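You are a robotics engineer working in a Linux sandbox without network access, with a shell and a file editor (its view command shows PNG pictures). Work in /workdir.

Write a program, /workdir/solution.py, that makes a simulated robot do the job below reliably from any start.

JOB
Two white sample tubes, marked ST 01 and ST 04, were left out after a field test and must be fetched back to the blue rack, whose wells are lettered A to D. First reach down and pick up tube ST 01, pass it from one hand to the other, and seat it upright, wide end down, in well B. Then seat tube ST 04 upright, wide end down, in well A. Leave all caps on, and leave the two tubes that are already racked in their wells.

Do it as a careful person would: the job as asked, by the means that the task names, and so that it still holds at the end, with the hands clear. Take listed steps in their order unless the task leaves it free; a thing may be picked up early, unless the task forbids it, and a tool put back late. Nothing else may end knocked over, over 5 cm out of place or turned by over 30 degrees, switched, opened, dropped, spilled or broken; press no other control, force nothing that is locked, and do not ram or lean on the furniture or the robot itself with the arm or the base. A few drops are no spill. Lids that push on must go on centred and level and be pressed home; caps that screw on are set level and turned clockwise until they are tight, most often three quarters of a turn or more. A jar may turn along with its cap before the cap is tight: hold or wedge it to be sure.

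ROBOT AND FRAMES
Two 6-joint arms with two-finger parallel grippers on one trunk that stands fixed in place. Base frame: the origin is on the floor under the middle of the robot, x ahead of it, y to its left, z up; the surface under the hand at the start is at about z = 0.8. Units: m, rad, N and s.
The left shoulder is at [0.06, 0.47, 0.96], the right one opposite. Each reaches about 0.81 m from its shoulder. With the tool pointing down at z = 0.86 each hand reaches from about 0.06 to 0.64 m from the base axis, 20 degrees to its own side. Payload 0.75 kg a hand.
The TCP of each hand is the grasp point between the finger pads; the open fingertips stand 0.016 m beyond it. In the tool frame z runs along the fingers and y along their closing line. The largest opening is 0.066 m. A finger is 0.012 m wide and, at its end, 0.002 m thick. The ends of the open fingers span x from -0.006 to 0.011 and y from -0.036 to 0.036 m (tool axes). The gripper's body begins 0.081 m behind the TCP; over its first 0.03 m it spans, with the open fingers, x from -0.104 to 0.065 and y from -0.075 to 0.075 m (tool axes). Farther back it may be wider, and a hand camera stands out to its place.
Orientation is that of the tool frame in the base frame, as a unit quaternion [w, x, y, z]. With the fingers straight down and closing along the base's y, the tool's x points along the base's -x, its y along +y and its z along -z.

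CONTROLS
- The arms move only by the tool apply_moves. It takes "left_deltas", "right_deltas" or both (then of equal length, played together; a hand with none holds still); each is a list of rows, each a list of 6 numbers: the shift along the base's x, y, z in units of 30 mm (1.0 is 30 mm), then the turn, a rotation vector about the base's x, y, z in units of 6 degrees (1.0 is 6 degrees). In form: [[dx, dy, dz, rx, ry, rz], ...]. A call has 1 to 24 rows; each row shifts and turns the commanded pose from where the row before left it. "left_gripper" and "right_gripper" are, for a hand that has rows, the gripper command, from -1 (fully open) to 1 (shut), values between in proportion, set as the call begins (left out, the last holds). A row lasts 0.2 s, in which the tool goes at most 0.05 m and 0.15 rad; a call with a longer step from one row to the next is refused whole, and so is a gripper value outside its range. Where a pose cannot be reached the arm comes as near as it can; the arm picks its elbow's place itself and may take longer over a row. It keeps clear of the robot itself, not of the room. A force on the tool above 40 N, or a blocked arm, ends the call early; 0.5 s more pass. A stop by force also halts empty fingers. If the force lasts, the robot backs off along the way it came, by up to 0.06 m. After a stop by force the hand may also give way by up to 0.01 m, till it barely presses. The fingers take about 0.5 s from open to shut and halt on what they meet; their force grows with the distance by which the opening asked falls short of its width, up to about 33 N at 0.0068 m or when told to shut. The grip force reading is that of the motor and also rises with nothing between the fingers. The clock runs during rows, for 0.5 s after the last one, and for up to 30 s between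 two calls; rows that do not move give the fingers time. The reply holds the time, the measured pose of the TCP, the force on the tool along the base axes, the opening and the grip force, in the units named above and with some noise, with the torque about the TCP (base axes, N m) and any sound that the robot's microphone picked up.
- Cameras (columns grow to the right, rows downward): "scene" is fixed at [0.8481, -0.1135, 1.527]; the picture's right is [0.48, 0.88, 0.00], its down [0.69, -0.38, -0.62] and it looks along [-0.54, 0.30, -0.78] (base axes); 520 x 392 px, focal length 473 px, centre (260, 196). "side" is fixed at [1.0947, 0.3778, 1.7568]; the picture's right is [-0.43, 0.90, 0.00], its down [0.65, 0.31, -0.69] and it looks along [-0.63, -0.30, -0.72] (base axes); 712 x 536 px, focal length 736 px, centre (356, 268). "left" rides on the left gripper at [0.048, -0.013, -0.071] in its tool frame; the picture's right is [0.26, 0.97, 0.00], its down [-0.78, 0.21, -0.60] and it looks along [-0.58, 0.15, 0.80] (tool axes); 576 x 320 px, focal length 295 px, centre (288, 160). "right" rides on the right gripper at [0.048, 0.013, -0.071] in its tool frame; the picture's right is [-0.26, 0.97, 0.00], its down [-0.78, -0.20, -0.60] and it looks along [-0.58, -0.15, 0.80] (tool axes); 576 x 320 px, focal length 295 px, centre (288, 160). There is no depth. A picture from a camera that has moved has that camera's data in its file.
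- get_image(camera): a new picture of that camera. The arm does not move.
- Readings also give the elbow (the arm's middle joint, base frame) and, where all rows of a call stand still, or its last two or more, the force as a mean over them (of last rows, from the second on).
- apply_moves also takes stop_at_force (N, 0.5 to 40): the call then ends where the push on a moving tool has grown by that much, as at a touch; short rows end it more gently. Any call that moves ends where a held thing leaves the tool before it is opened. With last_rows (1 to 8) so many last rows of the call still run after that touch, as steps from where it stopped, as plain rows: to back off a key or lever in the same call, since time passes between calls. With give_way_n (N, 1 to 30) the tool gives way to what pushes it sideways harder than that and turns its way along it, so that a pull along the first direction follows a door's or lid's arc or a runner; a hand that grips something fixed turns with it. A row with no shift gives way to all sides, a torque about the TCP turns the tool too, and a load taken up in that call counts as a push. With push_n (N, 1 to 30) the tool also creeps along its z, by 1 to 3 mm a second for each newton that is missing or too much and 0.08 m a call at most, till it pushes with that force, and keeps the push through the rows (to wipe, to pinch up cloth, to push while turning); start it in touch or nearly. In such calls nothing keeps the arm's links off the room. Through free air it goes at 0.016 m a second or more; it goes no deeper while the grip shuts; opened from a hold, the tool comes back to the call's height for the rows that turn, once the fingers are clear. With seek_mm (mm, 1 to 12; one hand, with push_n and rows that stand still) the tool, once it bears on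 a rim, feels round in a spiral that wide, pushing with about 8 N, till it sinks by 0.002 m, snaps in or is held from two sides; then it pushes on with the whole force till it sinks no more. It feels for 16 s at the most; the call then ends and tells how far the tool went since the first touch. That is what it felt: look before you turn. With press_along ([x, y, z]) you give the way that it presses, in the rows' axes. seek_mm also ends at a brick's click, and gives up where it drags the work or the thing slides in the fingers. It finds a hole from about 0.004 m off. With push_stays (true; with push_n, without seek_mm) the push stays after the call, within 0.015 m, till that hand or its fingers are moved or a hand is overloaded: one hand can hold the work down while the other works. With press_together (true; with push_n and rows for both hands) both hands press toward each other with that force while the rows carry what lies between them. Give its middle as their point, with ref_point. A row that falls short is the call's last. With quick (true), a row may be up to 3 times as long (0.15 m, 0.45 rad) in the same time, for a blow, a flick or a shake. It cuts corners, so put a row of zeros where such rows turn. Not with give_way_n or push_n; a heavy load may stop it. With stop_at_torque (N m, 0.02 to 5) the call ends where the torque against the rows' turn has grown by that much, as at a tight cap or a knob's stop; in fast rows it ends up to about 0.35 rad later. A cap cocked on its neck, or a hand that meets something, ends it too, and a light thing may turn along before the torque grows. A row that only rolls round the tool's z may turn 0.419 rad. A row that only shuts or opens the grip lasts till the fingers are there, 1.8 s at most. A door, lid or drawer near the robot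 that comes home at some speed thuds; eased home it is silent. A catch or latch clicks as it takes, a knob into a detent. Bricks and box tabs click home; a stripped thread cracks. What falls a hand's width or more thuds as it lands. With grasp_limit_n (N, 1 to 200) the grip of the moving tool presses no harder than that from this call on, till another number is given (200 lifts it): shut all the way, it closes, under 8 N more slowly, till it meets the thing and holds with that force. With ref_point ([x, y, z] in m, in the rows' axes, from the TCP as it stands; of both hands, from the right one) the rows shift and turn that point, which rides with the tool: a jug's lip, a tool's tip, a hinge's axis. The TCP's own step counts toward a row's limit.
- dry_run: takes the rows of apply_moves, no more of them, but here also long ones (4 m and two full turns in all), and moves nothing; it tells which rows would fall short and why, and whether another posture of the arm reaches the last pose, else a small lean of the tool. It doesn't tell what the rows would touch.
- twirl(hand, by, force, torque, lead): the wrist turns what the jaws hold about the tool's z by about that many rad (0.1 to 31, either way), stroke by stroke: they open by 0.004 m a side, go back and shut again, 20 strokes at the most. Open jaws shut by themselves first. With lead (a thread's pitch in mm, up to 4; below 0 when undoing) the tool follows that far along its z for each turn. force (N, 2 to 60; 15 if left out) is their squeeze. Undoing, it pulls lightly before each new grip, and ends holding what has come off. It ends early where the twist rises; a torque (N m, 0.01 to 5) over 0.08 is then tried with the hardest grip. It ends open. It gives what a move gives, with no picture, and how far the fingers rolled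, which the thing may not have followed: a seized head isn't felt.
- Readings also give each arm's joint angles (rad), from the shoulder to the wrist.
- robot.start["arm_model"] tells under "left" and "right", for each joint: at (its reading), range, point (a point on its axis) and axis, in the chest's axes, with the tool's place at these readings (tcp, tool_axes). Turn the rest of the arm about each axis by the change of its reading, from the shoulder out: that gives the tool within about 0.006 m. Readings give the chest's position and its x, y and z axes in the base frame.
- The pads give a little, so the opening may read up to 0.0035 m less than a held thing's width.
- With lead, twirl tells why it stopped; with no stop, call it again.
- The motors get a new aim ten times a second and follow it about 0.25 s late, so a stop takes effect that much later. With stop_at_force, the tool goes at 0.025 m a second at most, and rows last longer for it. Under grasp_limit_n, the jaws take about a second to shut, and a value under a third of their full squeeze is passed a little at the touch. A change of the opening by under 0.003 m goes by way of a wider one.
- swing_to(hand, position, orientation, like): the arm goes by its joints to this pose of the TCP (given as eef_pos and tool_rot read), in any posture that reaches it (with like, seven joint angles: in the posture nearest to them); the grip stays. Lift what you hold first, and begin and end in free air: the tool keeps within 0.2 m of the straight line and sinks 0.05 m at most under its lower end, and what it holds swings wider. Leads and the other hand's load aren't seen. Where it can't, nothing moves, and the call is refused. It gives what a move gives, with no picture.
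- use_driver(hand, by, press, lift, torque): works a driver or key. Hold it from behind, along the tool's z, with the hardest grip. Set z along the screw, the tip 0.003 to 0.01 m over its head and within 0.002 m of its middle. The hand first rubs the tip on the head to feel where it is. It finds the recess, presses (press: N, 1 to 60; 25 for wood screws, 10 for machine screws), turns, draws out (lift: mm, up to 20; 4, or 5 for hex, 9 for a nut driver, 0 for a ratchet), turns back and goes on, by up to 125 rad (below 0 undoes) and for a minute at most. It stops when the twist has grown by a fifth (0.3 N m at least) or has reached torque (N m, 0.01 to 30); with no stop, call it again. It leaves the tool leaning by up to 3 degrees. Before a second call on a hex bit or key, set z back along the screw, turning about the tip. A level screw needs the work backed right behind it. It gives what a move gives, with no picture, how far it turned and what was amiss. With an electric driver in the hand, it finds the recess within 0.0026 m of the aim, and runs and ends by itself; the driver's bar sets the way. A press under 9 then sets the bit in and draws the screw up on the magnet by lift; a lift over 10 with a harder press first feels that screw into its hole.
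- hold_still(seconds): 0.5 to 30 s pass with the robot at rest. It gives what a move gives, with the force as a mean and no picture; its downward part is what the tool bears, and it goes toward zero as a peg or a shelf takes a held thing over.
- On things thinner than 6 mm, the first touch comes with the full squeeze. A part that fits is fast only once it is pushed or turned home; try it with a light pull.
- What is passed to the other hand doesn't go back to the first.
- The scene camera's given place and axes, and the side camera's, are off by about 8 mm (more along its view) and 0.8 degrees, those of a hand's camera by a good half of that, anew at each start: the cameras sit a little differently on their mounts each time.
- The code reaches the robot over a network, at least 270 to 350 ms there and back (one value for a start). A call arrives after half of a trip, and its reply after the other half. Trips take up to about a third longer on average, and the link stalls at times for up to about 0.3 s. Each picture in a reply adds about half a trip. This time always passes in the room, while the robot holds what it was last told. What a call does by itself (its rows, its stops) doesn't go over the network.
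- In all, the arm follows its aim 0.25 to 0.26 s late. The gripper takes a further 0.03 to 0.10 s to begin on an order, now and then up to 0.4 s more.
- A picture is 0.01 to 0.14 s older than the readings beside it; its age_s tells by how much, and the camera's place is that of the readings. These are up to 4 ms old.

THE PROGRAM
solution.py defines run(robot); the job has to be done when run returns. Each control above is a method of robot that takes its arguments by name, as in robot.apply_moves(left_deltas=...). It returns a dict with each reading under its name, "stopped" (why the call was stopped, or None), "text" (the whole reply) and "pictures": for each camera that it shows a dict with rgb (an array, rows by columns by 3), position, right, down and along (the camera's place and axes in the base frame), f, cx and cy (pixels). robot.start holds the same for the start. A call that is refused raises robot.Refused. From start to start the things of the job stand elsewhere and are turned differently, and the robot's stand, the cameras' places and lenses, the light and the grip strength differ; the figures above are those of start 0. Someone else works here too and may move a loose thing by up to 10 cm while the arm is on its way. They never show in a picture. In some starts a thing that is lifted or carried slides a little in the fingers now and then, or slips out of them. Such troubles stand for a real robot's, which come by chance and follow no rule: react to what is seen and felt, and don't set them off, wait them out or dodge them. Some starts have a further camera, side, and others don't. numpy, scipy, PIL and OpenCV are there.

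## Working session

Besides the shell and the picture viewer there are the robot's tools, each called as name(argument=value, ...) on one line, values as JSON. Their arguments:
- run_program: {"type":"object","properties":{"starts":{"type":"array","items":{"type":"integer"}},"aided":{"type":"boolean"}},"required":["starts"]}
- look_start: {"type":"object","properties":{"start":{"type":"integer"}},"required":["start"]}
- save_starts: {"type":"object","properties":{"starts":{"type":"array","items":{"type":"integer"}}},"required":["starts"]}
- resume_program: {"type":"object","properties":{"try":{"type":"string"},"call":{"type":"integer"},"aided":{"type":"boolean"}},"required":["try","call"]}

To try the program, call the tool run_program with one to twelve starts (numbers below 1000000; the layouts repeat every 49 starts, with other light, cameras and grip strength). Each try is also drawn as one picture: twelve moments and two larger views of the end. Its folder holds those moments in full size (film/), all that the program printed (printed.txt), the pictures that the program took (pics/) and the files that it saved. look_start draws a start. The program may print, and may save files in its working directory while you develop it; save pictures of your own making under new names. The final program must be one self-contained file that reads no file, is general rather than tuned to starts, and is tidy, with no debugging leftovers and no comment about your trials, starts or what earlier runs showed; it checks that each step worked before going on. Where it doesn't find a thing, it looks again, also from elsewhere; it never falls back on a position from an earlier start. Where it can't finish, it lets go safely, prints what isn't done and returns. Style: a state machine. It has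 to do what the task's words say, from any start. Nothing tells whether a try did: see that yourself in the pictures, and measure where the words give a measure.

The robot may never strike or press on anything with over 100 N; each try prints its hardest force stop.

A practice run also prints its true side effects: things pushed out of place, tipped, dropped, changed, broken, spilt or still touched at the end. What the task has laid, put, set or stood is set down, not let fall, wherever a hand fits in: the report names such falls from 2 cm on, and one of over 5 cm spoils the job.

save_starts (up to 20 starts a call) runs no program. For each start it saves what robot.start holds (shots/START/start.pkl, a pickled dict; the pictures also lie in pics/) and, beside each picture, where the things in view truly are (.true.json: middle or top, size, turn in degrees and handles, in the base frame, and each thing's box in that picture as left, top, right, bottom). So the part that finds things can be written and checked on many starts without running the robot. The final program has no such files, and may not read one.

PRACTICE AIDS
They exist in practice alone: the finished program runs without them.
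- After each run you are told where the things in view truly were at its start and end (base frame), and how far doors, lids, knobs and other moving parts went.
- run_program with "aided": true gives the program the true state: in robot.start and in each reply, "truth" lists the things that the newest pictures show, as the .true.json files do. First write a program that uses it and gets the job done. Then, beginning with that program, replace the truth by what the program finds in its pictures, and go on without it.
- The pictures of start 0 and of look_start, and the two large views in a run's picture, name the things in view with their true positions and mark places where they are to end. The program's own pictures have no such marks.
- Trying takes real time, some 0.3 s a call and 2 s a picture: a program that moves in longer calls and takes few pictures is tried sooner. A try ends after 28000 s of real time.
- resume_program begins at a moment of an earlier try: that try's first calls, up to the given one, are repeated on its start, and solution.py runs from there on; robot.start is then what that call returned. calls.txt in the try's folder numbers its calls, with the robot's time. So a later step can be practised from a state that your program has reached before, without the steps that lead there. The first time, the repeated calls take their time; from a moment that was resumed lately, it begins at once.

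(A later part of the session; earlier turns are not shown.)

```bash
cd /workdir/dev; cat p0_base.py p1_vision.py
```

```text
"""Fetches the sample tubes ST 01 and ST 04 back to wells B and A of the blue rack.

Things are found by fitting models of them to the pictures, and every camera is tied to the
rack. The hands hold a tube from the side and correct their own errors from what they see.
"""
import contextlib
import copy
import enum
import itertools

import cv2
import numpy as np
from scipy.ndimage import gaussian_filter, gaussian_filter1d, maximum_filter, maximum_filter1d
from scipy.spatial.distance import cdist
from scipy.spatial.transform import Rotation

UP = np.array([0.0, 0.0, 1.0])
TABLE_Z = 0.8
WORK_AREA = np.array([[0.16, -0.55], [0.88, 0.62]])  # the part of the table that the hands can reach
DEG = np.pi / 180
RANDOM = np.random.default_rng(0)


class Setback(Exception):
    """A step did not work; the job has to take stock before it goes on."""


# --------------------------------------------------------------------- geometry

def length(v):
    return np.linalg.norm(v, axis=-1)


def unit(v):
    return v / np.maximum(length(v)[..., None], 1e-12)


def turn(vector):
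    return Rotation.from_rotvec(vector).as_matrix()


def turn_vector(matrix):
    return Rotation.from_matrix(matrix).as_rotvec()


def about(axis, angle):
    """Rotation matrices about the x (0), y (1) or z (2) axis."""
    i, j = (axis + 1) % 3, (axis + 2) % 3
    matrix = np.zeros(np.shape(angle) + (3, 3))
    matrix[..., axis, axis] = 1
    matrix[..., i, i] = matrix[..., j, j] = np.cos(angle)
    matrix[..., j, i], matrix[..., i, j] = np.sin(angle), -np.sin(angle)
    return matrix


def transposed(matrix):
    return np.swapaxes(matrix, -1, -2)


def angle_between(a, b):
    return np.arctan2(length(np.cross(a, b)), (a * b).sum(-1))


def swing(a, b):
    """The least rotation that takes direction a to direction b."""
    return turn(unit(np.cross(a, b)) * angle_between(a, b))


def ramp(value, full):
    return np.clip(value / full, 0.0, 1.0)


def within_work_area(points):
    return ((points[..., :2] > WORK_AREA[0]) & (points[..., :2] < WORK_AREA[1])).all(-1)


def table_grid(pitch, height):
    """Rows and columns of points that cover the work area at this height."""
    x, y = np.mgrid[slice(*WORK_AREA[:, 0], pitch), slice(*WORK_AREA[:, 1], pitch)]
    return np.dstack([x, y, np.full(x.shape, TABLE_Z + height)])


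class Pose:
    """A rigid frame, or a row of them: position p and axes R (as columns)."""

    def __init__(self, p=(0, 0, 0), R=np.eye(3)):
        rows = np.broadcast_shapes(np.shape(p)[:-1], np.shape(R)[:-2])
        self.p, self.R = p + np.zeros(rows + (3,)), R + np.zeros(rows + (3, 3))

    def __matmul__(self, other):
        return Pose(self.p + (self.R @ other.p[..., None])[..., 0], self.R @ other.R)

    def __getitem__(self, rows):
        return Pose(self.p[rows], self.R[rows])

    @property
    def axis(self):
        return self.R[..., 2]

    def inverse(self):
        return Pose(R=transposed(self.R)) @ Pose(-self.p)

    def point(self, local):
        """These local points in the base frame; a row of frames gives a set of points each."""
        return np.asarray(local) @ transposed(self.R) + (self.p if self.p.ndim == 1 else self.p[:, None])

    def local(self, points):
        return self.inverse().point(points)

    def at(self, height):
        """The point at this height on the frame's z axis."""
        return self.p + np.multiply.outer(height, self.axis)

    def shifted(self, offset):
        return Pose(self.p + offset, self.R)

    def nudged(self, step, pivot):
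        """Turned by step[3:] about the pivot, then shifted by step[:3]."""
        return Pose(pivot + step[..., :3], turn(step[..., 3:])) @ self.shifted(-pivot)

    def step_to(self, other):
        """The shift and turn from this pose to the other."""
        return np.concatenate([other.p - self.p, turn_vector(other.R @ transposed(self.R))], -1)


def lining_up(a, b):
    """The least motion that takes the origin and z axis of pose a to those of pose b."""
    return Pose(b.p, swing(a.axis, b.axis)) @ Pose(-a.p)


def rod(a, b, radius, count):
    """A row of spheres (x, y, z, radius) from a to b."""
    return np.insert(np.linspace(a, b, count, axis=-2), 3, radius, -1)


def placed(pose, spheres):
    return np.insert(pose.point(spheres[:, :3]), 3, spheres[:, 3], -1)


def subsets(items):
    """All choices from these items, the fullest first."""
    return [chosen for count in range(len(items), 0, -1) for chosen in itertools.combinations(items, count)]


def anneal(score, start, spread, rounds=6, count=300):
    """Random search for the best score near a start; score takes rows of parameters."""
    best, spread = np.array(start, float), np.array(spread, float)
    for _ in range(rounds):
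        trials = best + RANDOM.normal(size=(count, len(best))) * spread
        trials[0] = best
        scores = score(trials)
        best = trials[np.argmax(scores)]
        spread *= 0.65
    return best, scores.max()

# -------------------------------------------------------------------- pictures

BRIGHTER = np.ones(3) / 3
LESS_BLUE = np.array([0.8, 0.2, -0.5])
ANY_CHANGE = np.zeros(3)


class View:
    """A picture, its camera's pose, a mask of the pixels that show the room, and the hand, if any, that took it."""

    def __init__(self, picture, hand=None):
        self.hand = hand
        rgb = np.asarray(picture["rgb"], np.float32)[..., :3]
        self.image = np.dstack([rgb, np.ones(rgb.shape[:2], np.float32)])
        self.camera = Pose(picture["position"], Rotation.from_matrix(np.column_stack(
            [picture["right"], picture["down"], picture["along"]])).as_matrix())
        self.f = picture["f"]
        self.centre = np.array([picture["cx"], picture["cy"]]) - 0.5

    def project(self, points):
        q = self.camera.local(points)
        return q[..., :2] / np.maximum(q[..., 2:], 1e-4) * self.f + self.centre

    def rays(self, pixels):
        return unit(np.insert((pixels - self.centre) / self.f, 2, 1.0, -1)) @ self.camera.R.T

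    def pixel_size(self, point):
        return max(self.camera.local(point)[2], 0.02) / self.f

    def sample(self, pixels):
        """The colours at these pixels, and whether each is in sight."""
        flat = np.clip(pixels.reshape(-1, 2), -9, 9999).astype(np.float32)
        padded = np.pad(flat, ((0, -len(flat) % 512), (0, 0))).reshape(-1, 512, 2)
        found = cv2.remap(self.image, padded, None, cv2.INTER_LINEAR).reshape(-1, 4)
        found = found[:len(flat)].reshape(*pixels.shape[:-1], 4)
        return found[..., :3], found[..., 3] > 0.99

    def look(self, points):
        return self.sample(self.project(points))

    def hide(self, corners, margin=0):
        """Masks the convex body with these corners."""
        corners = corners[self.camera.local(corners)[:, 2] > 0.005]
        if len(corners) > 2:
            hull = cv2.convexHull(self.project(corners).round().astype(np.int32))
            mask = np.zeros(self.image.shape[:2], np.uint8)
            cv2.fillConvexPoly(mask, hull, 1)
            cv2.polylines(mask, [hull], True, 1, 2 * margin + 1)
            self.image[mask > 0, 3] = 0

    def without(self, spheres, target):
        """A copy in which those spheres are masked that are nearer than the target point."""
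        view = copy.copy(self)
        mask = np.ones(self.image.shape[:2], np.uint8)
        nearer = length(spheres[:, :3] - self.camera.p) < length(target - self.camera.p)
        for sphere in spheres[nearer & (self.camera.local(spheres[:, :3])[:, 2] > 2 * spheres[:, 3])]:
            cv2.circle(mask, self.project(sphere[:3]).round().astype(int).tolist(),
                       int(sphere[3] / self.pixel_size(sphere[:3])), 0, -1)
        view.image = np.dstack([self.image[..., :3], self.image[..., 3] * mask])
        return view


class Edges:
    """Short stretches of a model's edges, each with the colour change expected across it."""
    STEPS = np.linspace(0.1, 0.9, 7)

    def __init__(self):
        self.points, self.across, self.change = [], [], []

    def add(self, points, across, change):
        self.points.append(points)
        self.across.append(np.broadcast_to(across, points.shape))
        self.change.append(change)

    def line(self, a, b, across, change, pieces=1):
        for i in range(pieces):
            self.add(a + np.outer((i + self.STEPS) / pieces, b - a), across, change)

    def arc(self, centre, first, second, radius, span, change, across=None):
        angles = span[0] + self.STEPS * (span[1] - span[0])
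        radial = np.outer(np.cos(angles), first) + np.outer(np.sin(angles), second)
        self.add(centre + radius * radial, radial if across is None else across, change)

    def drop(self, is_hidden):
        keep = ~is_hidden(np.array(self.points)).any(1)
        self.points, self.across, self.change = (
            list(itertools.compress(part, keep)) for part in (self.points, self.across, self.change))


def measure_edges(view, edges, pivot, offsets, blur):
    """Per stretch in sight: the edge strength at each pixel offset across it, and the
    pixels that it travels per unit of shift and of turn about the pivot."""
    points, across, change = map(np.array, (edges.points, edges.across, edges.change))
    if not len(points):
        return np.zeros((0, len(offsets))), np.zeros((0, 6))
    pixels = view.project(points)
    normals = unit(np.gradient(pixels, axis=1))[..., ::-1] * [1, -1]
    outward = view.project(points + 1e-4 * across) - pixels
    normals *= np.sign((normals * outward).sum((1, 2)))[:, None, None]
    colours, seen = view.sample(pixels[:, :, None] + normals[:, :, None] * offsets[:, None])
    clear = seen.all(1)
    pitch = offsets[1] - offsets[0]
    slope = gaussian_filter1d(colours.mean(1), blur / pitch, axis=1, order=1, mode="nearest") / pitch
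    strength = np.where(change.any(1)[:, None], np.maximum(np.einsum("ntc,nc->nt", slope, change), 0),
                        np.sqrt((slope ** 2).mean(2)))
    blind = maximum_filter1d(~clear, int(4 / pitch) + 1, axis=1)
    strength[blind] = 0
    middle = len(Edges.STEPS) // 2
    centre, normal = points[:, middle], normals[:, middle]
    shift = np.stack([((view.project(centre + 1e-5 * e) - pixels[:, middle]) * normal).sum(1) / 1e-5
                      for e in np.eye(3)], 1)
    usable = ~blind[:, len(offsets) // 2] & (view.camera.local(centre)[:, 2] > 0.02)
    return strength[usable], np.hstack([shift, np.cross(centre - pivot, shift)])[usable]


class Fit:
    """A fitted pose, with how many of its edges were in sight and how many were found."""

    def __init__(self, pose, in_sight=0, found=0):
        self.pose, self.in_sight, self.found = pose, in_sight, found
        self.likeness = self.merit = 0
        self.support = found / max(in_sight, 1)


def fit_edges(views, model, pose, anchor, slack, prior=None, reaches=(5, 3, 2)):
    """Moves a model until its edges lie on those of the pictures.

    model(pose, view) gives its Edges. The anchor is the model's point about which it is
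    turned; slack (6 x 6) is the covariance of that point's shift and turn from the prior pose.
    """
    prior = prior or pose
    stiffness = np.linalg.inv(slack)
    fit = Fit(pose)
    for reach in reaches:
        pivot = pose.point(anchor)
        offsets = np.arange(-reach - 3, reach + 3.1, 0.5)
        strength, motion = (np.vstack(part) for part in zip(
            *(measure_edges(view, model(pose, view), pivot, offsets, max(0.8, reach / 5)) for view in views)))
        if len(motion) < 6:
            return Fit(pose)
        drift = (prior @ Pose(anchor)).step_to(pose @ Pose(anchor))
        merit = strength / (strength + 10)
        rows = np.arange(len(motion))
        basis = np.linalg.cholesky(np.linalg.inv(stiffness + motion.T @ motion * 8 / len(rows) / reach ** 2))

        def score(trials):
            steps = trials @ basis.T
            places = np.clip((steps @ motion.T - offsets[0]) * 2, 0, len(offsets) - 1).round().astype(int)
            return merit[rows, places].sum(1) - 0.1 * ((steps + drift) @ stiffness * (steps + drift)).sum(1)

        step = basis @ anneal(score, np.zeros(6), np.ones(6), count=600)[0] if reach > 2 else np.zeros(6)
        before, here, after = strength[:, :-2], strength[:, 1:-1], strength[:, 2:]
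        peaks = (here > before) & (here >= after) & (np.minimum(before, after) > 0)
        places = offsets[1:-1] + 0.25 * (after - before) / np.maximum(2 * here - before - after, 1e-6)
        for _ in range(4):
            misses = places - (motion @ step)[:, None]
            weights = peaks * merit[:, 1:-1] / (1 + (misses / 0.8) ** 2) ** 2
            best = weights.argmax(1)
            weight = weights[rows, best] / 0.35 ** 2
            normal = stiffness + motion.T @ (motion * weight[:, None])
            step = np.linalg.solve(normal, motion.T @ (weight * places[rows, best]) - stiffness @ drift)
        pose = pose.nudged(step, pivot)
        found = peaks[rows, best] & (np.abs(misses[rows, best]) < 1) & (here[rows, best] > 3)
        fit = Fit(pose, len(rows), int(found.sum()))
    return fit


def slack_of(shift, tilt):
    return np.diag(np.r_[np.broadcast_to(shift, 3), np.broadcast_to(tilt, 3)] ** 2)


def facing(points, axes, camera):
    """Directions square to an axis: toward the camera, and sideways to it."""
    toward = camera - points
    toward = unit(toward - (toward * axes).sum(-1, keepdims=True) * axes)
    return toward, np.cross(axes, toward)


def add_outline(edges, view, centre, axis, radius, heights, change, pieces=1):
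    """Adds both outlines of a cylinder."""
    toward, side = facing(centre, axis, view.camera.p)
    lean = min(radius / max((view.camera.p - centre) @ toward, radius), 0.9)
    for sign in (-1, 1):
        out = lean * toward + sign * np.sqrt(1 - lean ** 2) * side
        low, high = (centre + h * axis + radius * out for h in heights)
        edges.line(low, high, out, change, pieces)


# ---------------------------------------------------------------------- fingers

def finger_outline(side, opening):
    """A finger's outline as its hand's camera sees it, in the tool frame."""
    outline = np.array([[0.0130, 0.0088, -0.002], [0.0092, 0.0015, 0.016], [0.0080, -0.0002, 0.016],
                        [-0.0005, -0.0002, 0.016], [-0.0067, 0.0014, -0.002]])
    return (outline + [0, opening / 2, 0]) * [1, side, 1]


def finger_corners(side, opening):
    """Corners of a wedge that encloses a finger, in the tool frame."""
    corners = np.array([(x, y, z) for z, xs, ys in ((0.016, (-0.001, 0.010), (0, 0.002)),
                                                    (-0.045, (-0.022, 0.027), (0, 0.024)))
                        for x in xs for y in ys])
    return (corners + [0, opening / 2, 0]) * [1, side, 1]


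def fit_fingers(view, tool, opening):
    """Finds the tool frame from the dark outline of the open fingers."""
    def model(pose, _):
        edges = Edges()
        for side in (-1, 1):
            a, b, c, d, e = pose.point(finger_outline(side, opening))
< truncated lines 367-388 >
... * DEG), tool,
                     (8, 5, 3, 2))


# ------------------------------------------------------------------------ tubes
# A tube's frame has its origin in the middle of the foot and z toward the cap.

TUBE_LENGTH = 0.195
FOOT_RADIUS = 0.0205
SHAFT_RADIUS = 0.0095
CAP_RADIUS = 0.011
TUBE_MIDDLE, DARK_BAND = 0.125, 0.17
# Height and radius of the places by which a tube is known.
TUBE_SPOTS = np.array([
    (0.058, 0.0145), (0.081, 0.0100),                                       # collar, brown band
    (0.096, 0.0095), (0.111, 0.0095), (0.126, 0.0095), (0.141, 0.0095), (0.156, 0.0095),  # shaft
    (0.168, 0.0090), (0.187, 0.0110)])                                      # dark band, cap
TUBE_MARKS = np.outer([0.06, 0.18], UP)
TUBE_SPHERES = np.vstack([rod((0, 0, 0.012), (0, 0, 0.012), FOOT_RADIUS + 0.002, 1),
                          rod((0, 0, 0.035), (0, 0, 0.055), 0.016, 2), rod((0, 0, 0.075), (0, 0, 0.186), 0.012, 9)])


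def tube_pose(middle, axis, like=None):
    axis, like = unit(axis), like or Pose()
    return Pose(middle - TUBE_MIDDLE * axis, swing(like.axis, axis) @ like.R)


def tube_likeness(view, middles, axes):
    """How much the picture looks like a tube at each of these places: 0 to 1."""
    toward, side = (v[:, None, None] for v in facing(middles, axes, view.camera.p))
    heights, radii = TUBE_SPOTS.T[:, :, None, None]
    lateral = np.array([-1.4, -0.55, 0, 0.55, 1.4])[:, None]
    forward = np.sqrt(np.maximum(1 - lateral ** 2, 0))
    colours, seen = view.look(middles[:, None, None] + (heights - TUBE_MIDDLE) * axes[:, None, None]
                              + radii * (lateral * side + forward * toward))
    logs = np.log(colours + 20)
    light = logs.mean(-1)[:, :, 1:4]
    shown = seen[:, :, 1:4].all(-1)

    def step(bright, dark, full):
        contrast = np.clip((light[:, bright] - light[:, dark]) / full, -1, 1)
        return np.where(shown[:, bright] & shown[:, dark], (contrast.mean(1) + contrast.min(1)) / 2, 0.3)

    bands = step(6, 7, 0.5) + step(8, 7, 0.5) + step(2, 1, 0.3) + 0.7 * step(0, 1, 0.3)
    outline = np.abs(logs[:, :, [0, 4]] - logs[:, :, [1, 3]]).max(-1)
    outline = np.where(seen[:, :, [0, 4]] & seen[:, :, [1, 3]], ramp(outline, 0.25), 0.3).mean(1).min(1)
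    shaft = light[:, 2:7].max(-1)
    both = shown[:, 2:6] & shown[:, 3:7]
    uneven = np.where(both, ramp(np.abs(np.diff(shaft)), 0.4), 0.3).mean(1)
    tint = np.where(shown[:, 2:7], ramp(np.ptp(logs[:, 2:7, 1:4], axis=-1).min(-1), 0.5), 0.3).mean(1)
    murky = np.where(shown[:, 2:7], ramp(np.log(130) - shaft, 0.8), 0.2).mean(1)
    return (bands + 2 * outline - 2 * uneven - tint - 2 * murky) / 5.7


def tube_edges(pose, view):
    edges = Edges()
    for radius, heights, pieces in ((0.0137, (0.018, 0.046), 2), (0.0145, (0.053, 0.063), 1),
                                    (0.0101, (0.076, 0.088), 1), (SHAFT_RADIUS, (0.090, 0.162), 5),
                                    (0.0088, (0.167, 0.175), 1), (CAP_RADIUS, (0.179, 0.192), 1)):
        add_outline(edges, view, pose.p, pose.axis, radius, heights, ANY_CHANGE, pieces)
    toward, side = facing(pose.at(TUBE_MIDDLE), pose.axis, view.camera.p)
    eye = pose.local(view.camera.p)[2]
    rings = [(0.0890, SHAFT_RADIUS, BRIGHTER), (0.1630, SHAFT_RADIUS, -BRIGHTER), (0.0522, 0.0135, BRIGHTER),
             (0.1775, CAP_RADIUS if eye > 0.1775 else 0.0088, BRIGHTER)]
    for (height, radius, change), span in itertools.product(rings, ((-0.9, 0), (0, 0.9))):
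        edges.arc(pose.at(height), toward, side, radius, span, change, pose.axis)
    if eye > 0:
        for start in np.arange(-4, 4) * 0.45:
            edges.arc(pose.p, toward, side, FOOT_RADIUS, (start, start + 0.45), ANY_CHANGE)
    return edges


def fit_tube(views, middle, axis, slack, prior=None):
    """Fits a tube from a rough place; gives the fit, with its likeness and its merit in all."""
    def likeness(middles, axes):
        return np.mean([tube_likeness(view, middles, unit(axes)) for view in views], 0)

    spread = np.minimum(np.sqrt(np.diag(slack)), np.r_[[0.003] * 3, [3 * DEG] * 3])
    best, _ = anneal(lambda x: likeness(x[:, :3], x[:, 3:]), np.r_[middle, axis], spread, rounds=4, count=150)
    reach = int(np.clip(0.004 / min(view.pixel_size(middle) for view in views), 3, 12))
    fit = fit_edges(views, tube_edges, tube_pose(best[:3], best[3:], prior), TUBE_MIDDLE * UP, slack,
                    prior or tube_pose(middle, axis), (reach, 3, 2))
    fit.likeness = likeness(fit.pose.at(TUBE_MIDDLE)[None], fit.pose.axis[None])[0]
    fit.merit = fit.likeness + fit.support
    return fit


def search_tubes(view, middles, axes, slack, most):
    """The tubes that a picture shows at or near any of the given trial places."""
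    within = view.look(middles + 0.03 * axes)[1] | view.look(middles - 0.03 * axes)[1]
    middles, axes = middles[within], axes[within]
    scores = np.zeros(len(middles))
    for i in range(0, len(middles), 4000):
        scores[i:i + 4000] = tube_likeness(view, middles[i:i + 4000], axes[i:i + 4000])
    fits = []
    while len(fits) < most and scores.max(initial=0) > 0.3:
        i = np.argmax(scores)
        fits.append(fit_tube([view], middles[i], axes[i], slack))
        sight = unit(middles[i] - view.camera.p)
        scores[length(np.cross(middles - middles[i], sight)) < 0.015] = -1
    return [fit for fit in fits if fit.merit > 1.35 and fit.support > 0.7 and fit.found > 15]


def standing_tubes(view):
    """The fits of the tubes that a view shows upright on the table."""
    unsure = 0.008 if view.hand else 0
    middles = table_grid(0.004, TUBE_MIDDLE).reshape(-1, 3)
    middles += RANDOM.normal(size=(len(middles), 1)) * unsure * UP
    axes = unit(UP + RANDOM.normal(size=middles.shape) * unsure * 3)
    fits = search_tubes(view, middles, axes, slack_of((0.01, 0.01, 0.003 + unsure), 0.7 * DEG + 3 * unsure), 7)
    for fit in fits:
        fit.pose = Pose((*fit.pose.at(TUBE_MIDDLE)[:2], TABLE_Z))
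    return fits


def fallen_tubes(view):
    """The fits of the tubes that a view shows lying or leaning, sought round its darkest spots."""
    grid = table_grid(0.002, 0.012)
    colours, seen = view.look(grid)
    light = np.log(colours.mean(-1) + 20)
    darkness = seen * (gaussian_filter(light, 6) - gaussian_filter(light, 2))
    peaks = np.argsort(-darkness * (darkness == maximum_filter(darkness, 7)), axis=None)[:60]
    fits = []
    for leaning in (False, True):
        count = 80000 if leaning else 20000
        rises = RANDOM.uniform(-15, 80, count) * DEG if leaning else np.full(count, -3 * DEG)
        axes = (about(2, RANDOM.uniform(-np.pi, np.pi, count)) @ about(1, -rises))[..., 0]
        heights = np.maximum(FOOT_RADIUS * np.cos(rises) + DARK_BAND * np.sin(rises), 0.011)
        heights += TABLE_Z + leaning * RANDOM.uniform(0, WELL_RIM, count)
        rays = grid.reshape(-1, 3)[RANDOM.choice(peaks, count)] + RANDOM.normal(0, 0.002, (count, 3)) - view.camera.p
        bands = view.camera.p + rays * ((heights - view.camera.p[2]) / rays[:, 2])[:, None]
        slack = slack_of(0.02, 5 * DEG) if leaning else slack_of((0.01, 0.01, 0.008 if view.hand else 0.002), 2 * DEG)
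        for fit in search_tubes(view, bands + (TUBE_MIDDLE - DARK_BAND) * axes, axes, slack, 4):
            fit.merit -= 0.1 * leaning
            fits.append(fit)
    return fits


def track_tube(views, expected, shift, tilt):
    """The tube within about this shift and tilt of where it is expected, or None."""
    slack = slack_of(shift, tilt)
    draws = RANDOM.normal(size=(8000, 6)) * 1.2
    middles = expected.at(TUBE_MIDDLE) + draws[:, :3] * shift
    axes = unit(expected.axis + draws[:, 3:] * tilt)
    scores = np.mean([tube_likeness(view, middles, axes) for view in views], 0) - 0.005 * (draws ** 2).sum(1)
    fits = [fit_tube(views, expected.at(TUBE_MIDDLE), expected.axis, slack, expected)]
    for _ in range(3):
        i = np.argmax(scores)
        fits.append(fit_tube(views, middles[i], axes[i], slack, expected))
        scores[length(middles - middles[i]) < np.max(shift) / 2] = -9
    best = max(fits, key=lambda fit: fit.merit + 0.01 * fit.found)
    if len(views) > 1:
        borne_out = best.merit > 0.95 and sum(shows_tube(view, best.pose) for view in views) > 1
    else:
        borne_out = best.merit > 1.05 and best.support > 0.6 and best.found >= 8
    return best if borne_out else None


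def shows_tube(view, pose):
    """Whether a picture bears out a tube in just this pose."""
    fit = fit_edges([view], tube_edges, pose, TUBE_MIDDLE * UP, slack_of(0.0005, 0.3 * DEG), reaches=(2,))
    return fit.found >= 9 and fit.support > 0.6


# ------------------------------------------------------------------------- rack
# The rack's frame lies on the table amid the wells, with y toward A and the letters at -x.

WELL_Y = {"A": 0.099, "B": 0.033, "C": -0.033, "D": -0.099}
OCCUPIED = ["C", "D"]
WELL_FLOOR, WELL_RIM = 0.008, 0.038
WELL_DEPTH = WELL_RIM - WELL_FLOOR
WELL_RADIUS, WALL_RADIUS = 0.0239, 0.0272
PLATE = np.array([(-0.0453, -0.1344), (0.037, -0.1344), (0.037, 0.1344), (-0.0453, 0.1344)])
RACK_MARKS = np.array([(0, 0.1, 0.03), (0, -0.1, 0.03), (0.03, 0, 0)])
RACK_SPHERES = np.vstack([rod((x, -0.115, 0.015), (x, 0.115, 0.015), 0.026, 9) for x in (-0.016, 0.012)])


def well_pose(rack, letter):
    return rack @ Pose([0, WELL_Y[letter], WELL_FLOOR])


def rack_gap(a, b):
    """How far apart two poses of the rack are."""
    return length(a.point(RACK_MARKS) - b.point(RACK_MARKS)).max()


def blueness(colours):
    return ramp((colours[..., 2] - colours[..., 0]) / (colours[..., 2] + colours[..., 0] + 20) - 0.12, 0.15)


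def rack_likeness(view, poses):
    """How much the picture looks like the rack in each of these poses: 0 to 1."""
    def rectangle(margin):
        corners = PLATE + np.sign(PLATE) * margin
        return np.vstack([np.linspace(corners[i - 1], corners[i], 6 + 6 * (i % 2 == 0), endpoint=False)
                          for i in range(4)])

    rims = [(0.02 * np.cos(a), y + 0.02 * np.sin(a), WELL_RIM) for y in WELL_Y.values() for a in range(6)]
    inside = np.vstack([np.insert(rectangle(-0.006), 2, WELL_FLOOR, 1), rims])
    outside = np.insert(np.vstack([rectangle(0.008), rectangle(0.025)]), 2, 0.004, 1)
    total = 0
    for points, sign in ((inside, 1), (outside, -1)):
        colours, seen = view.look(poses.point(points))
        total = total + np.where(seen, sign * (blueness(colours) - 0.5), 0).mean(1)
    return total


def rack_edges(pose, view):
    edges = Edges()
    x, y = pose.R[:, 0], pose.R[:, 1]
    eye = pose.local(view.camera.p)
    for well in WELL_Y.values():
        centre = pose.point([0, well, WELL_RIM])
        toward, side = facing(centre, pose.axis, view.camera.p)
        for start in np.arange(-6, 6) * np.pi / 6:
            span = (start, start + np.pi / 6)
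            near = abs(start + np.pi / 12) < np.pi / 2
            edges.arc(centre, toward, side, WELL_RADIUS, span, BRIGHTER)
            edges.arc(centre, toward, side, WALL_RADIUS, span, -BRIGHTER if near else ANY_CHANGE)
        add_outline(edges, view, pose.point([0, well, 0]), pose.axis, WALL_RADIUS, (0.012, 0.034), ANY_CHANGE)
    for a, b in zip(PLATE, np.roll(PLATE, -1, 0)):
        out = unit(np.array([b[1] - a[1], a[0] - b[0]]))
        faces_camera = (eye[:2] - a) @ out > 0
        for height, change in (((0.0076, -BRIGHTER), (0.0017, LESS_BLUE)) if faces_camera
                               else ((0.0076, LESS_BLUE),)):
            edges.line(pose.point([*a, height]), pose.point([*b, height]), out[0] * x + out[1] * y, change,
                       round(np.linalg.norm(b - a) / 0.027))

    def behind_a_wall(points):
        local = pose.local(points)
        sight = (eye - local) / np.maximum(eye[2] - local[..., 2:], 1e-3)
        rises = np.maximum(WELL_RIM - local[..., 2:], 0) * np.linspace(0.1, 1, 8)
        passing = local[..., None, :2] + rises[..., None] * sight[..., None, :2]
        distance = np.min([np.hypot(passing[..., 0], passing[..., 1] - well) for well in WELL_Y.values()], 0)
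        return (distance.min(-1) < WALL_RADIUS - 0.0005) & (local[..., 2] < WELL_RIM - 0.004)

    edges.drop(behind_a_wall)
    return edges


def hide_near_wall(view, well):
    """Masks the part of a well's wall that lies between the camera and a tube in the well."""
    toward, side = facing(well.p, well.axis, view.camera.p)
    for start in np.arange(-3, 3) * np.pi / 6:
        view.hide(np.array([well.at(height) + radius * (np.cos(a) * toward + np.sin(a) * side)
                            for a in (start, start + np.pi / 6) for radius in (WELL_RADIUS, WALL_RADIUS)
                            for height in (-WELL_FLOOR, WELL_DEPTH)]), 1)


def fit_rack(view, rack, pivot, shift, tilt):
    """The rack as a picture shows it, within about this shift, and this tilt about the pivot,
    of where it is expected; None if it is not there."""
    spread = np.sqrt(np.diag(slack_of(shift, tilt)))

    def score(steps):
        return rack_likeness(view, rack.nudged(steps, pivot)) - 0.004 * ((steps / spread) ** 2).sum(1)

    reach, fits = int(np.clip(0.008 / view.pixel_size(rack.p), 4, 12)), []
    for rounds in (0, 7, 7):
        step = anneal(score, np.zeros(6), spread, rounds, 400)[0] if rounds else np.zeros(6)
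        fit = fit_edges([view], rack_edges, rack.nudged(step, pivot), rack.local(pivot), slack_of(shift, tilt), rack,
                        (reach, 4, 3, 2))
        if fit.support > 0.55 and fit.found > 18 and rack_likeness(view, fit.pose[None]) > 0.15:
            fits.append(fit)
            if fit.support > 0.8:
                break
    return max(fits, key=lambda fit: fit.found * fit.support, default=None)


def search_rack(view):
    """The rack anywhere on the table: its fits, each way round and a well farther either way, with their merits."""
    rows, columns = np.nonzero(blueness(view.image) * view.image[..., 3] > 0.9)
    rays = view.rays(np.column_stack([columns, rows]))
    rays = rays[rays[:, 2] < -0.1]
    places = view.camera.p + rays * ((TABLE_Z + 0.02 - view.camera.p[2]) / rays[:, 2:])
    places = places[within_work_area(places)]
    if len(places) < 50:
        return []
    trials = Pose(places[RANDOM.integers(len(places), size=8000)] - 0.02 * UP,
                  about(2, RANDOM.uniform(-np.pi / 2, np.pi / 2, 8000)))
    best = trials[np.argmax(rack_likeness(view, trials))]
    fits = []
    for half_turn, along in itertools.product((0, np.pi), (-0.066, 0, 0.066)):
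        trial = best @ Pose((0, along, 0), about(2, half_turn))
        fit = fit_rack(view, trial, trial.p, (0.015, 0.015, 0.008), (DEG, DEG, 6 * DEG))
        if fit:
            middles = np.array([well_pose(fit.pose, letter).at(TUBE_MIDDLE) for letter in OCCUPIED])
            fit.merit = fit.found * fit.support + 40 * tube_likeness(view, middles, np.tile(UP, (2, 1))).sum()
            fits.append(fit)
    return fits
```

```bash
cd /workdir/dev; sed -n 205,240p p1_vision.py; cat p2_label.py p3_arm.py
```

```text
def fit_fingers(view, tool, opening):
    """Finds the tool frame from the dark outline of the open fingers."""
    def model(pose, _):
        edges = Edges()
        for side in (-1, 1):
            a, b, c, d, e = pose.point(finger_outline(side, opening))
            edges.line(a, b, pose.R[:, 0], BRIGHTER, 3)
            edges.line(c, d, pose.axis, BRIGHTER, 2)
            edges.line(d, e, -pose.R[:, 0], BRIGHTER, 3)
        return edges

    edges = model(tool, view)
    points = np.array(edges.points)[:, 3]
    pixels = view.project(points)
    along = unit(view.project(np.array(edges.points)[:, 4]) - pixels)[:, ::-1] * [1, -1]
    outward = view.project(points + 1e-3 * np.array(edges.across)[:, 3]) - pixels
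    normals = along * np.sign((along * outward).sum(1, keepdims=True))

    def score(shifts):
        pixels = view.project(points + shifts[:, None])
        total = 0
        for gap in (3, 7):
            outer, inner = (np.log(view.sample(pixels + s * gap * normals)[0].mean(-1) + 25) for s in (1, -1))
            total = total + np.clip(outer - inner, -0.7, 0.7).mean(1) - 0.3 * inner.mean(1)
        return total

    shift = anneal(score, np.zeros(3), np.full(3, 0.005), rounds=7, count=1500)[0]
    return fit_edges([view], model, tool.shifted(shift), np.zeros(3), slack_of(0.005, 0.5 * DEG), tool,
                     (8, 5, 3, 2))


# ------------------------------------------------------------------------ tubes
# A tube's frame has its origin in the middle of the foot and z toward the cap.


# ----------------------------------------------------------------------- labels
# Pen strokes of a label in mm: along the tube from its foot, and round it.

LABEL_STROKES = [
    [(113.0, -3.2), (111.3, -4.5), (108.2, -4.5), (106.1, -2.9), (106.8, -1.0), (111.8, 0.8), (113.0, 2.7),
     (111.3, 4.5), (107.6, 4.5), (105.6, 2.9)],
    [(114.9, -4.4), (122.5, -4.4)], [(118.7, -4.4), (118.7, 4.5)],
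    [(131.5, -4.6), (133.4, -3.6), (134.2, 0), (133.4, 3.6), (131.5, 4.6), (129.5, 3.6), (128.7, 0),
     (129.5, -3.6), (131.5, -4.6)]]
DIGIT_STROKES = {
    "ST 01": [[(137.4, -3.0), (140.0, -4.5), (140.1, 4.4)], [(137.3, 4.4), (142.8, 4.4)]],
    "ST 04": [[(141.3, 4.5), (141.3, -4.5), (136.5, 2.4), (143.2, 2.4)]]}
LABEL_ALONG, LABEL_ROUND = np.arange(98, 150, 0.5), np.arange(-11, 11.1, 0.5)
LABEL_HEIGHT = 0.124


def draw_label(strokes, blur):
    """A label's ink on the unrolled shaft, blurred by so many mm round and along it."""
    canvas = np.zeros((len(LABEL_ROUND) * 12, len(LABEL_ALONG) * 4), np.float32)
    corner = [LABEL_ALONG[0] - 0.19, 3 * LABEL_ROUND[0] - 0.69]
    cv2.polylines(canvas, [((np.array(s) - corner) * 8).round().astype(np.int32) for s in strokes], False, 1, 9)
    return gaussian_filter(cv2.resize(canvas, None, fx=0.25, fy=0.25, interpolation=cv2.INTER_AREA), 2 * blur)


def levelled(image):
    return image - gaussian_filter1d(image, 16, axis=-1, mode="reflect")


def read_label(view, pose):
    """The name on a tube and how sure that is (1 is beyond doubt); (None, 0) if no label faces
    the camera; None if the picture is too poor to tell."""
    toward, side = facing(pose.at(LABEL_HEIGHT), pose.axis, view.camera.p)
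    angles = LABEL_ROUND[:, None, None] / 1000 / SHAFT_RADIUS
    pixels = view.project(pose.at(LABEL_ALONG / 1000)
                          + SHAFT_RADIUS * (np.cos(angles) * toward + np.sin(angles) * side))
    colours, seen = view.sample(pixels)
    footprint = np.array([0.5 / np.median(length(np.diff(pixels, axis=k))) for k in (0, 1)])
    if seen.mean() < 0.97 or footprint.max() > 2.6:
        return None
    ink = levelled(-np.log(colours.mean(-1) + 20))
    labels = levelled(np.array([draw_label(LABEL_STROKES + strokes, 0.2 + 0.5 * footprint)
                                for strokes in DIGIT_STROKES.values()]))
    rows, best, leaning = len(LABEL_ROUND), 0, 0
    for down, along in itertools.product(range(-19, 20), range(-6, 7)):
        weight = np.cos(angles[:, 0]) * (np.abs(LABEL_ROUND - down / 2) < 6)[:, None]
        first, second = (weight * np.roll(labels[:, rows - down:2 * rows - down], along, 2)).reshape(2, -1)
        shown = (weight * ink).ravel()
        match = max(shown @ unit(first), shown @ unit(second)) / (length(shown) + 1e-9)
        if match > best:
            shared, telling = np.linalg.lstsq(np.column_stack([first + second, second - first]), shown, None)[0]
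            best, leaning = match, telling / shared
    sureness = ramp(best - 0.76, 0.12) * ramp(abs(leaning) - 0.35, 0.4)
    if not sureness:
        return None if best > 0.6 or footprint.max() > 2 else (None, 0)
    return list(DIGIT_STROKES)[int(leaning > 0)], sureness

# ------------------------------------------------------------------------- arms

UPPER_ARM, CROOK = np.hypot(0.3, 0.06), np.arctan2(0.06, 0.3)
FOREARM, HAND_LENGTH = 0.3, 0.1997
LEVEL_TOOL = about(1, np.pi / 2)  # fingers along the base's x, camera underneath
JOINT_WEIGHTS = np.array([0.5, 0.45, 0.35, 0.12, 0.2, 0.08])
SHOULDER = np.eye(6)[1]
LEAD_LIMITS = np.array([[-0.7, -3.8, -1.8, -3, -3, -3], [0.7, 0.5, 1.2, 3, 3, 3]]) * DEG  # of aim over reading
FLAW_DOUBT = np.diag(np.r_[np.array([1.0, 0.4, 0.5, 2.1, 1.9, 2.0]) * DEG, 0.009, 0.009, 0.006] ** 2)
FULL_OPENING, NARROW_OPENING, HOLDING_OPENING, LEAST_HOLD = 0.066, 0.046, 0.014, 0.007
FINGER_SPHERES = np.array([
    (0.004, 0.001, 0.011, 0.005), (0.003, 0.003, 0.001, 0.008), (-0.003, 0.006, -0.013, 0.008),
    (0.010, 0.006, -0.013, 0.008), (-0.005, 0.008, -0.028, 0.011), (0.012, 0.008, -0.028, 0.011),
    (-0.009, 0.012, -0.046, 0.014), (0.015, 0.012, -0.046, 0.014), (0.003, 0.014, -0.068, 0.022)])
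PALM_SPHERES = np.vstack(
    [rod((x, -0.06, -0.098), (x, 0.06, -0.098), 0.021, 6) for x in (-0.008, 0.02, 0.048)]
    + [rod((-0.083, 0, -0.105), (-0.035, 0, -0.105), 0.031, 3), rod((0, 0, -0.13), (0, 0, -0.2), 0.042, 3)])


class Arm:
    """The kinematics of one arm; joint positions come singly or in rows."""

    def __init__(self, name, start):
        model = start["arm_model"][name]
        side = 1 if name == "right" else -1
        self.signs = np.array([side, 1, 1, side, 1, side])
        self.stated_shoulder = np.add(start["chest position"], model["point"][1])
        self.limits = np.delete(model["range"], 2, 0).T + [[0.1], [-0.1]]
        self.flaws = np.zeros(9)  # how far the six joints and the shoulder's place are off their readings

    @property
    def shoulder(self):
        return self.stated_shoulder + self.flaws[6:]

    def links(self, joints):
        """The elbow's place and the tool's pose."""
        waist, shoulder, elbow, twist, bend, roll = ((joints + self.flaws[:6]) * self.signs).T
        plane = about(2, waist)
        corner = self.shoulder + UPPER_ARM * (plane @ about(1, shoulder + CROOK))[..., 2]
        forearm = plane @ about(1, shoulder + elbow - np.pi / 2)
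        axes = forearm @ about(0, twist) @ about(1, bend) @ about(0, roll) @ LEVEL_TOOL
        return corner, Pose(corner + FOREARM * forearm[..., 0] + HAND_LENGTH * axes[..., 2], axes)

    def tool_at(self, joints):
        return self.links(joints)[1]

    def stretch(self, tools):
        return length(tools.at(-HAND_LENGTH) - self.shoulder)

    def span(self, a, b):
        """How far the tool goes and turns at most on the way between two joint positions."""
        tools = self.tool_at(np.linspace(a, b, 11))
        return 10 * length(tools[:-1].step_to(tools[1:]).reshape(-1, 2, 3)).max(0)

    def solve(self, tools, near=np.zeros(6)):
        """Joint positions for a row of tool poses, the wrist nearest to near; NaN where out of reach."""
        wrist, stretch = tools.at(-HAND_LENGTH) - self.shoulder, self.stretch(tools)
        reachable = (stretch > 0.15) & (stretch < UPPER_ARM + FOREARM - 0.004)
        stretch = np.where(reachable, stretch, FOREARM)
        waist, rise = np.arctan2(wrist[:, 1], wrist[:, 0]), np.arctan2(wrist[:, 2], length(wrist[:, :2]))
        spread = UPPER_ARM ** 2 - FOREARM ** 2
        shoulder = np.pi / 2 - rise - np.arccos((stretch ** 2 + spread) / (2 * UPPER_ARM * stretch)) - CROOK
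        slope = np.arccos((stretch ** 2 - spread) / (2 * FOREARM * stretch)) - rise
        rest = transposed(about(2, waist) @ about(1, slope)) @ tools.R @ LEVEL_TOOL.T
        options = self.signs * np.array([np.column_stack([
            waist, shoulder, slope + np.pi / 2 - shoulder, np.arctan2(s * rest[:, 1, 0], -s * rest[:, 2, 0]),
            s * np.arccos(np.clip(rest[:, 0, 0], -1, 1)), np.arctan2(s * rest[:, 0, 1], s * rest[:, 0, 2])])
            for s in (1, -1)]) - self.flaws[:6]
        allowed = reachable & ((options > self.limits[0]) & (options < self.limits[1])).all(2)
        best = np.where(allowed, np.abs(options - near)[..., 3:] @ [1, 0, 0.5], np.inf).argmin(0)
        return np.where(allowed.any(0)[:, None], options[best, np.arange(len(best))], np.nan)

    def refine(self, joints, goal, free_axis):
        """Joint positions near these that give the tool this pose. Where a straight wrist
        would have to spin round for it, the turn about the free axis is let go."""
        weights = np.eye(6)
        weights[3:, 3:] = 0.15 * (np.eye(3) - 0.9 * np.outer(free_axis, free_axis))
        start, damping = joints, 0.003 ** 2
        for _ in range(4):
            tool = self.tool_at(joints)
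            slopes = weights @ tool.step_to(self.tool_at(joints + 1e-5 * np.eye(6))).T / 1e-5
            step = np.linalg.solve(slopes.T @ slopes + damping * np.eye(6),
                                   slopes.T @ weights @ tool.step_to(goal) + damping * (start - joints))
            joints = np.clip(joints + step * min(1, 0.4 / (np.abs(step).max() + 1e-9)), *self.limits)
        return joints

    def straight_path(self, joints, step, free_axis, pace):
        """Joint positions that take the tool through this shift and turn, about a pace apart."""
        start, path = self.tool_at(joints), [joints]
        count = int(max(length(step[:3]) / pace, length(step[3:]) / 0.05)) + 1
        for part in np.arange(1, count + 1) / count:
            path.append(self.refine(path[-1], start.nudged(part * step, start.p), free_axis))


class Hand(Arm):
    """An arm as it truly is, with its gripper and camera: what is known of it, and how to move it."""

    def __init__(self, robot, name):
        super().__init__(name, robot.start)
        self.robot, self.name, self.other = robot, name, None
        self.motors = Arm(name, robot.start)  # the arm as its motors tell it
        self.doubt = FLAW_DOUBT
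        self.misfit = Pose()  # what the flaws leave unexplained in the present posture
        self.load = None      # the pose of a held tube in the tool frame
        self.shunned = np.zeros((0, 6))
        self.asked_opening = FULL_OPENING
        self.update(robot.start)
        self.aim, self.aim_known = self.joints, False  # the joint positions that are commanded
        self.mount = self.stated_mount = self.read.inverse() @ View(robot.start["pictures"][name]).camera
        self.mount_support = 0
        self.open_view = self.view(robot.start["pictures"][name])

    def update(self, reply):
        w, x, y, z = reply[self.name + "_tool_rot"]
        self.read = Pose(reply[self.name + "_eef_pos"], Rotation.from_quat([x, y, z, w]).as_matrix())
        self.joints = np.delete(reply[self.name + "_joint angles"], 2)
        self.opening = reply[self.name + "_width"]

    @property
    def tool(self):
        return self.read @ self.motors.tool_at(self.joints).inverse() @ self.tool_at(self.joints) @ self.misfit

    @property
    def held(self):
        return self.tool @ self.load

    def correct(self, seen, known, marks):
        """Learns the arm's flaws from a thing that its camera shows in one pose and that is known
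        to be in another; marks are points of the thing."""
        in_tool, self.misfit = self.tool.inverse() @ seen, Pose()
        local = in_tool.point(marks)
        moves = self.tool_at(self.joints + 1e-5 * np.eye(6)).point(local) - self.tool_at(self.joints).point(local)
        slopes = np.hstack([moves.reshape(6, -1).T / 1e-5, np.tile(np.eye(3), (len(marks), 1))])
        gain = np.linalg.solve(slopes @ self.doubt @ slopes.T + 0.003 ** 2 * np.eye(marks.size), slopes @ self.doubt).T
        self.flaws = self.flaws + gain @ (known.point(marks) - self.tool.point(local)).ravel()
        self.doubt = self.doubt - gain @ slopes @ self.doubt + 0.01 * FLAW_DOUBT
        self.misfit = self.tool.inverse() @ lining_up(self.tool @ in_tool, known) @ self.tool

    def note_load(self, seen):
        """Learns from where the held tube is seen: how it has slid or turned in the fingers, if
        that is marked, and for the rest the arm's flaws."""
        in_tool = self.tool.inverse() @ seen
        axis = unit(in_tool.axis * [1, 0, 1])
        before, now = self.load.inverse().p[2], in_tool.inverse().p[2]
        if abs(now - before) > 0.015 or angle_between(axis, self.load.axis) > 7 * DEG:
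            self.load = Pose(self.load.at(before) - now * axis, swing(self.load.axis, axis) @ self.load.R)
        self.correct(self.held, seen, TUBE_MARKS)

    def shun(self, joints):
        """Notes that something did not work in these joint positions."""
        self.shunned = np.vstack([self.shunned, np.nan_to_num(joints)])

    def dislike(self, joints):
        """For rows of joint positions: a cost for being like those that are shunned."""
        return 1.5 * np.exp(-(cdist(joints * JOINT_WEIGHTS, self.shunned * JOINT_WEIGHTS) / 0.08) ** 2).sum(1)

    def view(self, picture):
        """A picture of the hand's camera, placed by where it shows the fingers, and these masked."""
        view = View(picture, self)
        self.read = view.camera @ self.stated_mount.inverse()
        if self.mount_support < 0.85 and self.opening > FULL_OPENING - 0.003:
            fit = fit_fingers(view, self.read, self.opening)
            if fit.support > max(self.mount_support, 0.5):
                self.mount, self.mount_support = fit.pose.inverse() @ view.camera, fit.support
        view.camera = self.tool @ self.mount
        for side in (-1, 1):
            view.hide(self.tool.point(finger_corners(side, self.opening)), 3)
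        return view

    # The room that the arm takes up.

    def spheres(self, joints, opening=None, loaded=True):
        finger = FINGER_SPHERES + [0, (opening or self.opening) / 2, 0, 0]
        parts = [finger, finger * [1, -1, 1, 1], PALM_SPHERES]
        if self.load and loaded:
            parts.append(placed(self.load, TUBE_SPHERES))
        elbow, tool = self.links(joints)
        forearm = rod(tool.at(-HAND_LENGTH), elbow, 0.04, 8)[..., 1:, :]
        return np.concatenate([placed(tool, np.vstack(parts)), forearm], -2)

    def lowest(self, joints):
        """How high above the table the hand, or its tube, is at its lowest in these joint positions."""
        spheres = self.spheres(joints)
        return (spheres[..., 2] - spheres[..., 3]).min() - TABLE_Z

    def gaps(self, joints, obstacles, opening=None, loaded=True):
        """For rows of joint positions: the gap to each of the obstacles."""
        spheres = self.spheres(joints, opening, loaded)
        gaps = cdist(spheres.reshape(-1, 4)[:, :3], obstacles[:, :3]).reshape(*spheres.shape[:2], -1)
        return (gaps - spheres[..., 3:]).min(1) - obstacles[:, 3]

    def clearance(self, joints, obstacles):
        return self.gaps(joints, obstacles).min(1)

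    def route(self, goal, obstacles):
        """Corners of a path in joint space from here to the goal that keeps clear, or None."""
        ends = np.array([self.joints, goal])
        tools, end_gaps = self.tool_at(ends), self.clearance(ends, obstacles)
        if end_gaps[1] < 0:
            return None

        def is_clear(a, b, margin):
            path = np.linspace(a, b, int(np.abs(b - a) @ JOINT_WEIGHTS / 0.025) + 3)
            needed = end_gaps - 0.003 + 0.25 * cdist(self.tool_at(path).p, tools.p)
            return (self.clearance(path, obstacles) > np.minimum(needed.min(1), margin)).all()

        def ways_out(i, margin):
            count = 40
            shifts = (np.outer(RANDOM.uniform(0, 0.25, count), UP) + RANDOM.normal(size=(count, 3)) * [0.04, 0.04, 0]
                      - np.outer(RANDOM.uniform(0, 0.1, count), tools[i].axis))
            corners = self.solve(tools[i].shifted(shifts), ends[i])
            return np.array([ends[i]] + [c for c in corners if np.isfinite(c[0]) and is_clear(ends[i], c, margin)])

        for margin in (0.05, 0.035, 0.02):
            if is_clear(*ends, margin):
                return ends
            firsts, lasts = ways_out(0, margin), ways_out(1, margin)
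            firsts_w, lasts_w, ends_w = (joints * JOINT_WEIGHTS for joints in (firsts, lasts, ends))
            lengths = cdist(firsts_w, ends_w[:1]) + cdist(firsts_w, lasts_w) + cdist(ends_w[1:], lasts_w)
            order = np.argsort(lengths, axis=None)
            for i, j in zip(*np.unravel_index(np.r_[order[:60], order[60::8]], lengths.shape)):
                if is_clear(firsts[i], lasts[j], margin):
                    return np.array([ends[0], firsts[i], lasts[j], goal])[[True, i > 0, j > 0, True]]
        return None

    # Moving.

    def take_reply(self, reply):
        """Takes in the readings after a move; tells whether the move was followed to its end."""
        for hand in (self, self.other):
            hand.update(reply)
        followed = not reply["stopped"] and "out of reach" not in reply["text"]
        if not followed:
            self.aim, self.aim_known = self.joints, False
        for hand in (self, self.other):
            if hand.load and hand.opening < LEAST_HOLD:
                hand.load = None
                raise Setback(f"the tube has left the {hand.name} hand")
        if reply["stopped"]:
            raise Setback(f"the {self.name} arm was stopped: {reply['stopped']}")
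        return followed

    def command(self, rows, **options):
        deltas = {self.name + "_deltas": np.round(rows, 4).tolist()}
        return self.take_reply(self.robot.apply_moves(**deltas, **options))

    def play(self, aims):
        """Aims at these joint positions in turn, and comes to rest."""
        tools = self.motors.tool_at(np.vstack([self.aim, aims, aims[-1]]))
        steps = tools[:-1].step_to(tools[1:]) / np.repeat([0.03, 6 * DEG], 3)
        counts = (length(steps.reshape(-1, 2, 3)).max(1) / 1.35).astype(int) + 1
        rows = np.repeat(steps / counts[:, None], counts, 0)
        if all(self.command(part) for part in np.array_split(rows, -(-len(rows) // 24))):
            self.aim = aims[-1]

    def shoulder_lead(self, joints, change):
        """By how much the shoulder's aim must lead for it to turn this way against its friction."""
        reach = length((self.tool_at(joints).p - self.shoulder)[:2])
        return -0.35 * DEG if change > 0 else -4.4 * DEG * reach

    def travel(self, goal):
        """Goes evenly to these joint positions: by rows where the wrist stays bent, else by swings."""
        aim = goal + SHOULDER * self.shoulder_lead(goal, goal[1] - self.joints[1])
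        self.misfit = Pose()
        if self.aim_known and min(self.aim[4] * np.sign(aim[4]), abs(aim[4])) > 20 * DEG:
            self.ease(aim)
        else:
            for joints in np.linspace(self.aim, aim, int(self.span(self.aim, aim)[0] / 0.15) + 2)[1:]:
                self.swing(joints)
        if length(self.tool.p - self.tool_at(goal).p) > 0.035:
            raise Setback(f"the {self.name} arm did not arrive")

    def ease(self, aim):
        shift, angle = self.span(self.aim, aim)
        count = max(shift / (0.018 if self.load else 0.028), angle / 0.1, np.abs(aim - self.aim).max() / 0.12)
        evenly = np.linspace(0, 1, int(1.2 * count) + 2)[1:]
        self.play(self.aim + np.outer(0.7 * evenly + 0.15 * (1 - np.cos(np.pi * evenly)), aim - self.aim))

    def swing(self, aim):
        tool = self.motors.tool_at(aim)
        x, y, z, w = Rotation.from_matrix(tool.R).as_quat().tolist()
        try:
            reply = self.robot.swing_to(hand=self.name, position=tool.p.tolist(), orientation=[w, x, y, z],
                                        like=np.insert(aim, 2, 0).tolist())
        except self.robot.Refused:
            self.ease(aim)
        else:
            self.aim, self.aim_known = aim, True
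            self.take_reply(reply)

    def glide(self, goal, free_axis=UP, pace=0.01, across=0.004, along=0.004, deeper=0, attempts=6):
        """Goes straight to a tool pose, till the tool, or the foot of its tube, is within these
        misses across and along the free axis, or so much deeper. It never pushes hard."""
        marks = np.array([self.load.p, self.load.at(0.08)] if self.load else [(0, 0, 0), (0.08, 0, 0)])
        for attempt in range(attempts):
            step = self.tool.step_to(goal)
            misses = goal.point(marks) - self.tool.point(marks)
            level = -along < step[:3] @ free_axis < along + deeper
            if level and (length(np.cross(misses, free_axis)) < [across, across + 0.0012]).all():
                return
            if attempt:
                step[3:] -= (step[3:] @ free_axis) * free_axis
                step[:3] -= level * (step[:3] @ free_axis) * free_axis
            path = self.straight_path(self.joints, step, free_axis, pace)
            lead, change = self.aim - self.joints, path[-1, 1] - path[0, 1]
            if abs(change) > 0.2 * DEG:
                wanted = self.shoulder_lead(path[0], change)
                lead[1] = max(lead[1], wanted) if change > 0 else min(lead[1], wanted)
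            self.play(path + np.clip(lead, *LEAD_LIMITS * (1 if self.aim_known else 2)))
        if length(self.tool.p - goal.p) > 0.015:
            raise Setback(f"the {self.name} hand did not get to its place")

    def touch_down(self):
        """Sinks step by step until the held tube bears on something."""
        for _ in range(40):
            before = self.tool
            self.glide(before.shifted(-0.008 * UP), pace=0.004, along=0.003, attempts=2)
            if before.p[2] - self.tool.p[2] < 0.004:
                return

    def relax(self):
        """Aims at where the arm is, so that it does not spring away when it lets go."""
        lead = (self.shoulder_lead(self.joints, 1) + self.shoulder_lead(self.joints, -1)) / 2
        self.play((self.joints + SHOULDER * lead)[None])

    def open(self, opening=FULL_OPENING):
        self.load = None
        if opening != self.asked_opening:
            self.asked_opening = opening
            self.command(np.zeros((3, 6)), **{self.name + "_gripper": 1 - 2 * opening / FULL_OPENING})

    def close(self):
        """Shuts the fingers. Tells whether they have met something as thick as a tube, and opens them again if not."""
        before, self.asked_opening = self.asked_opening, 0
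        self.command(np.zeros((5, 6)), **{self.name + "_gripper": 1.0})
        if LEAST_HOLD < self.opening < 0.025:
            return True
        self.open(before)
        return False
```

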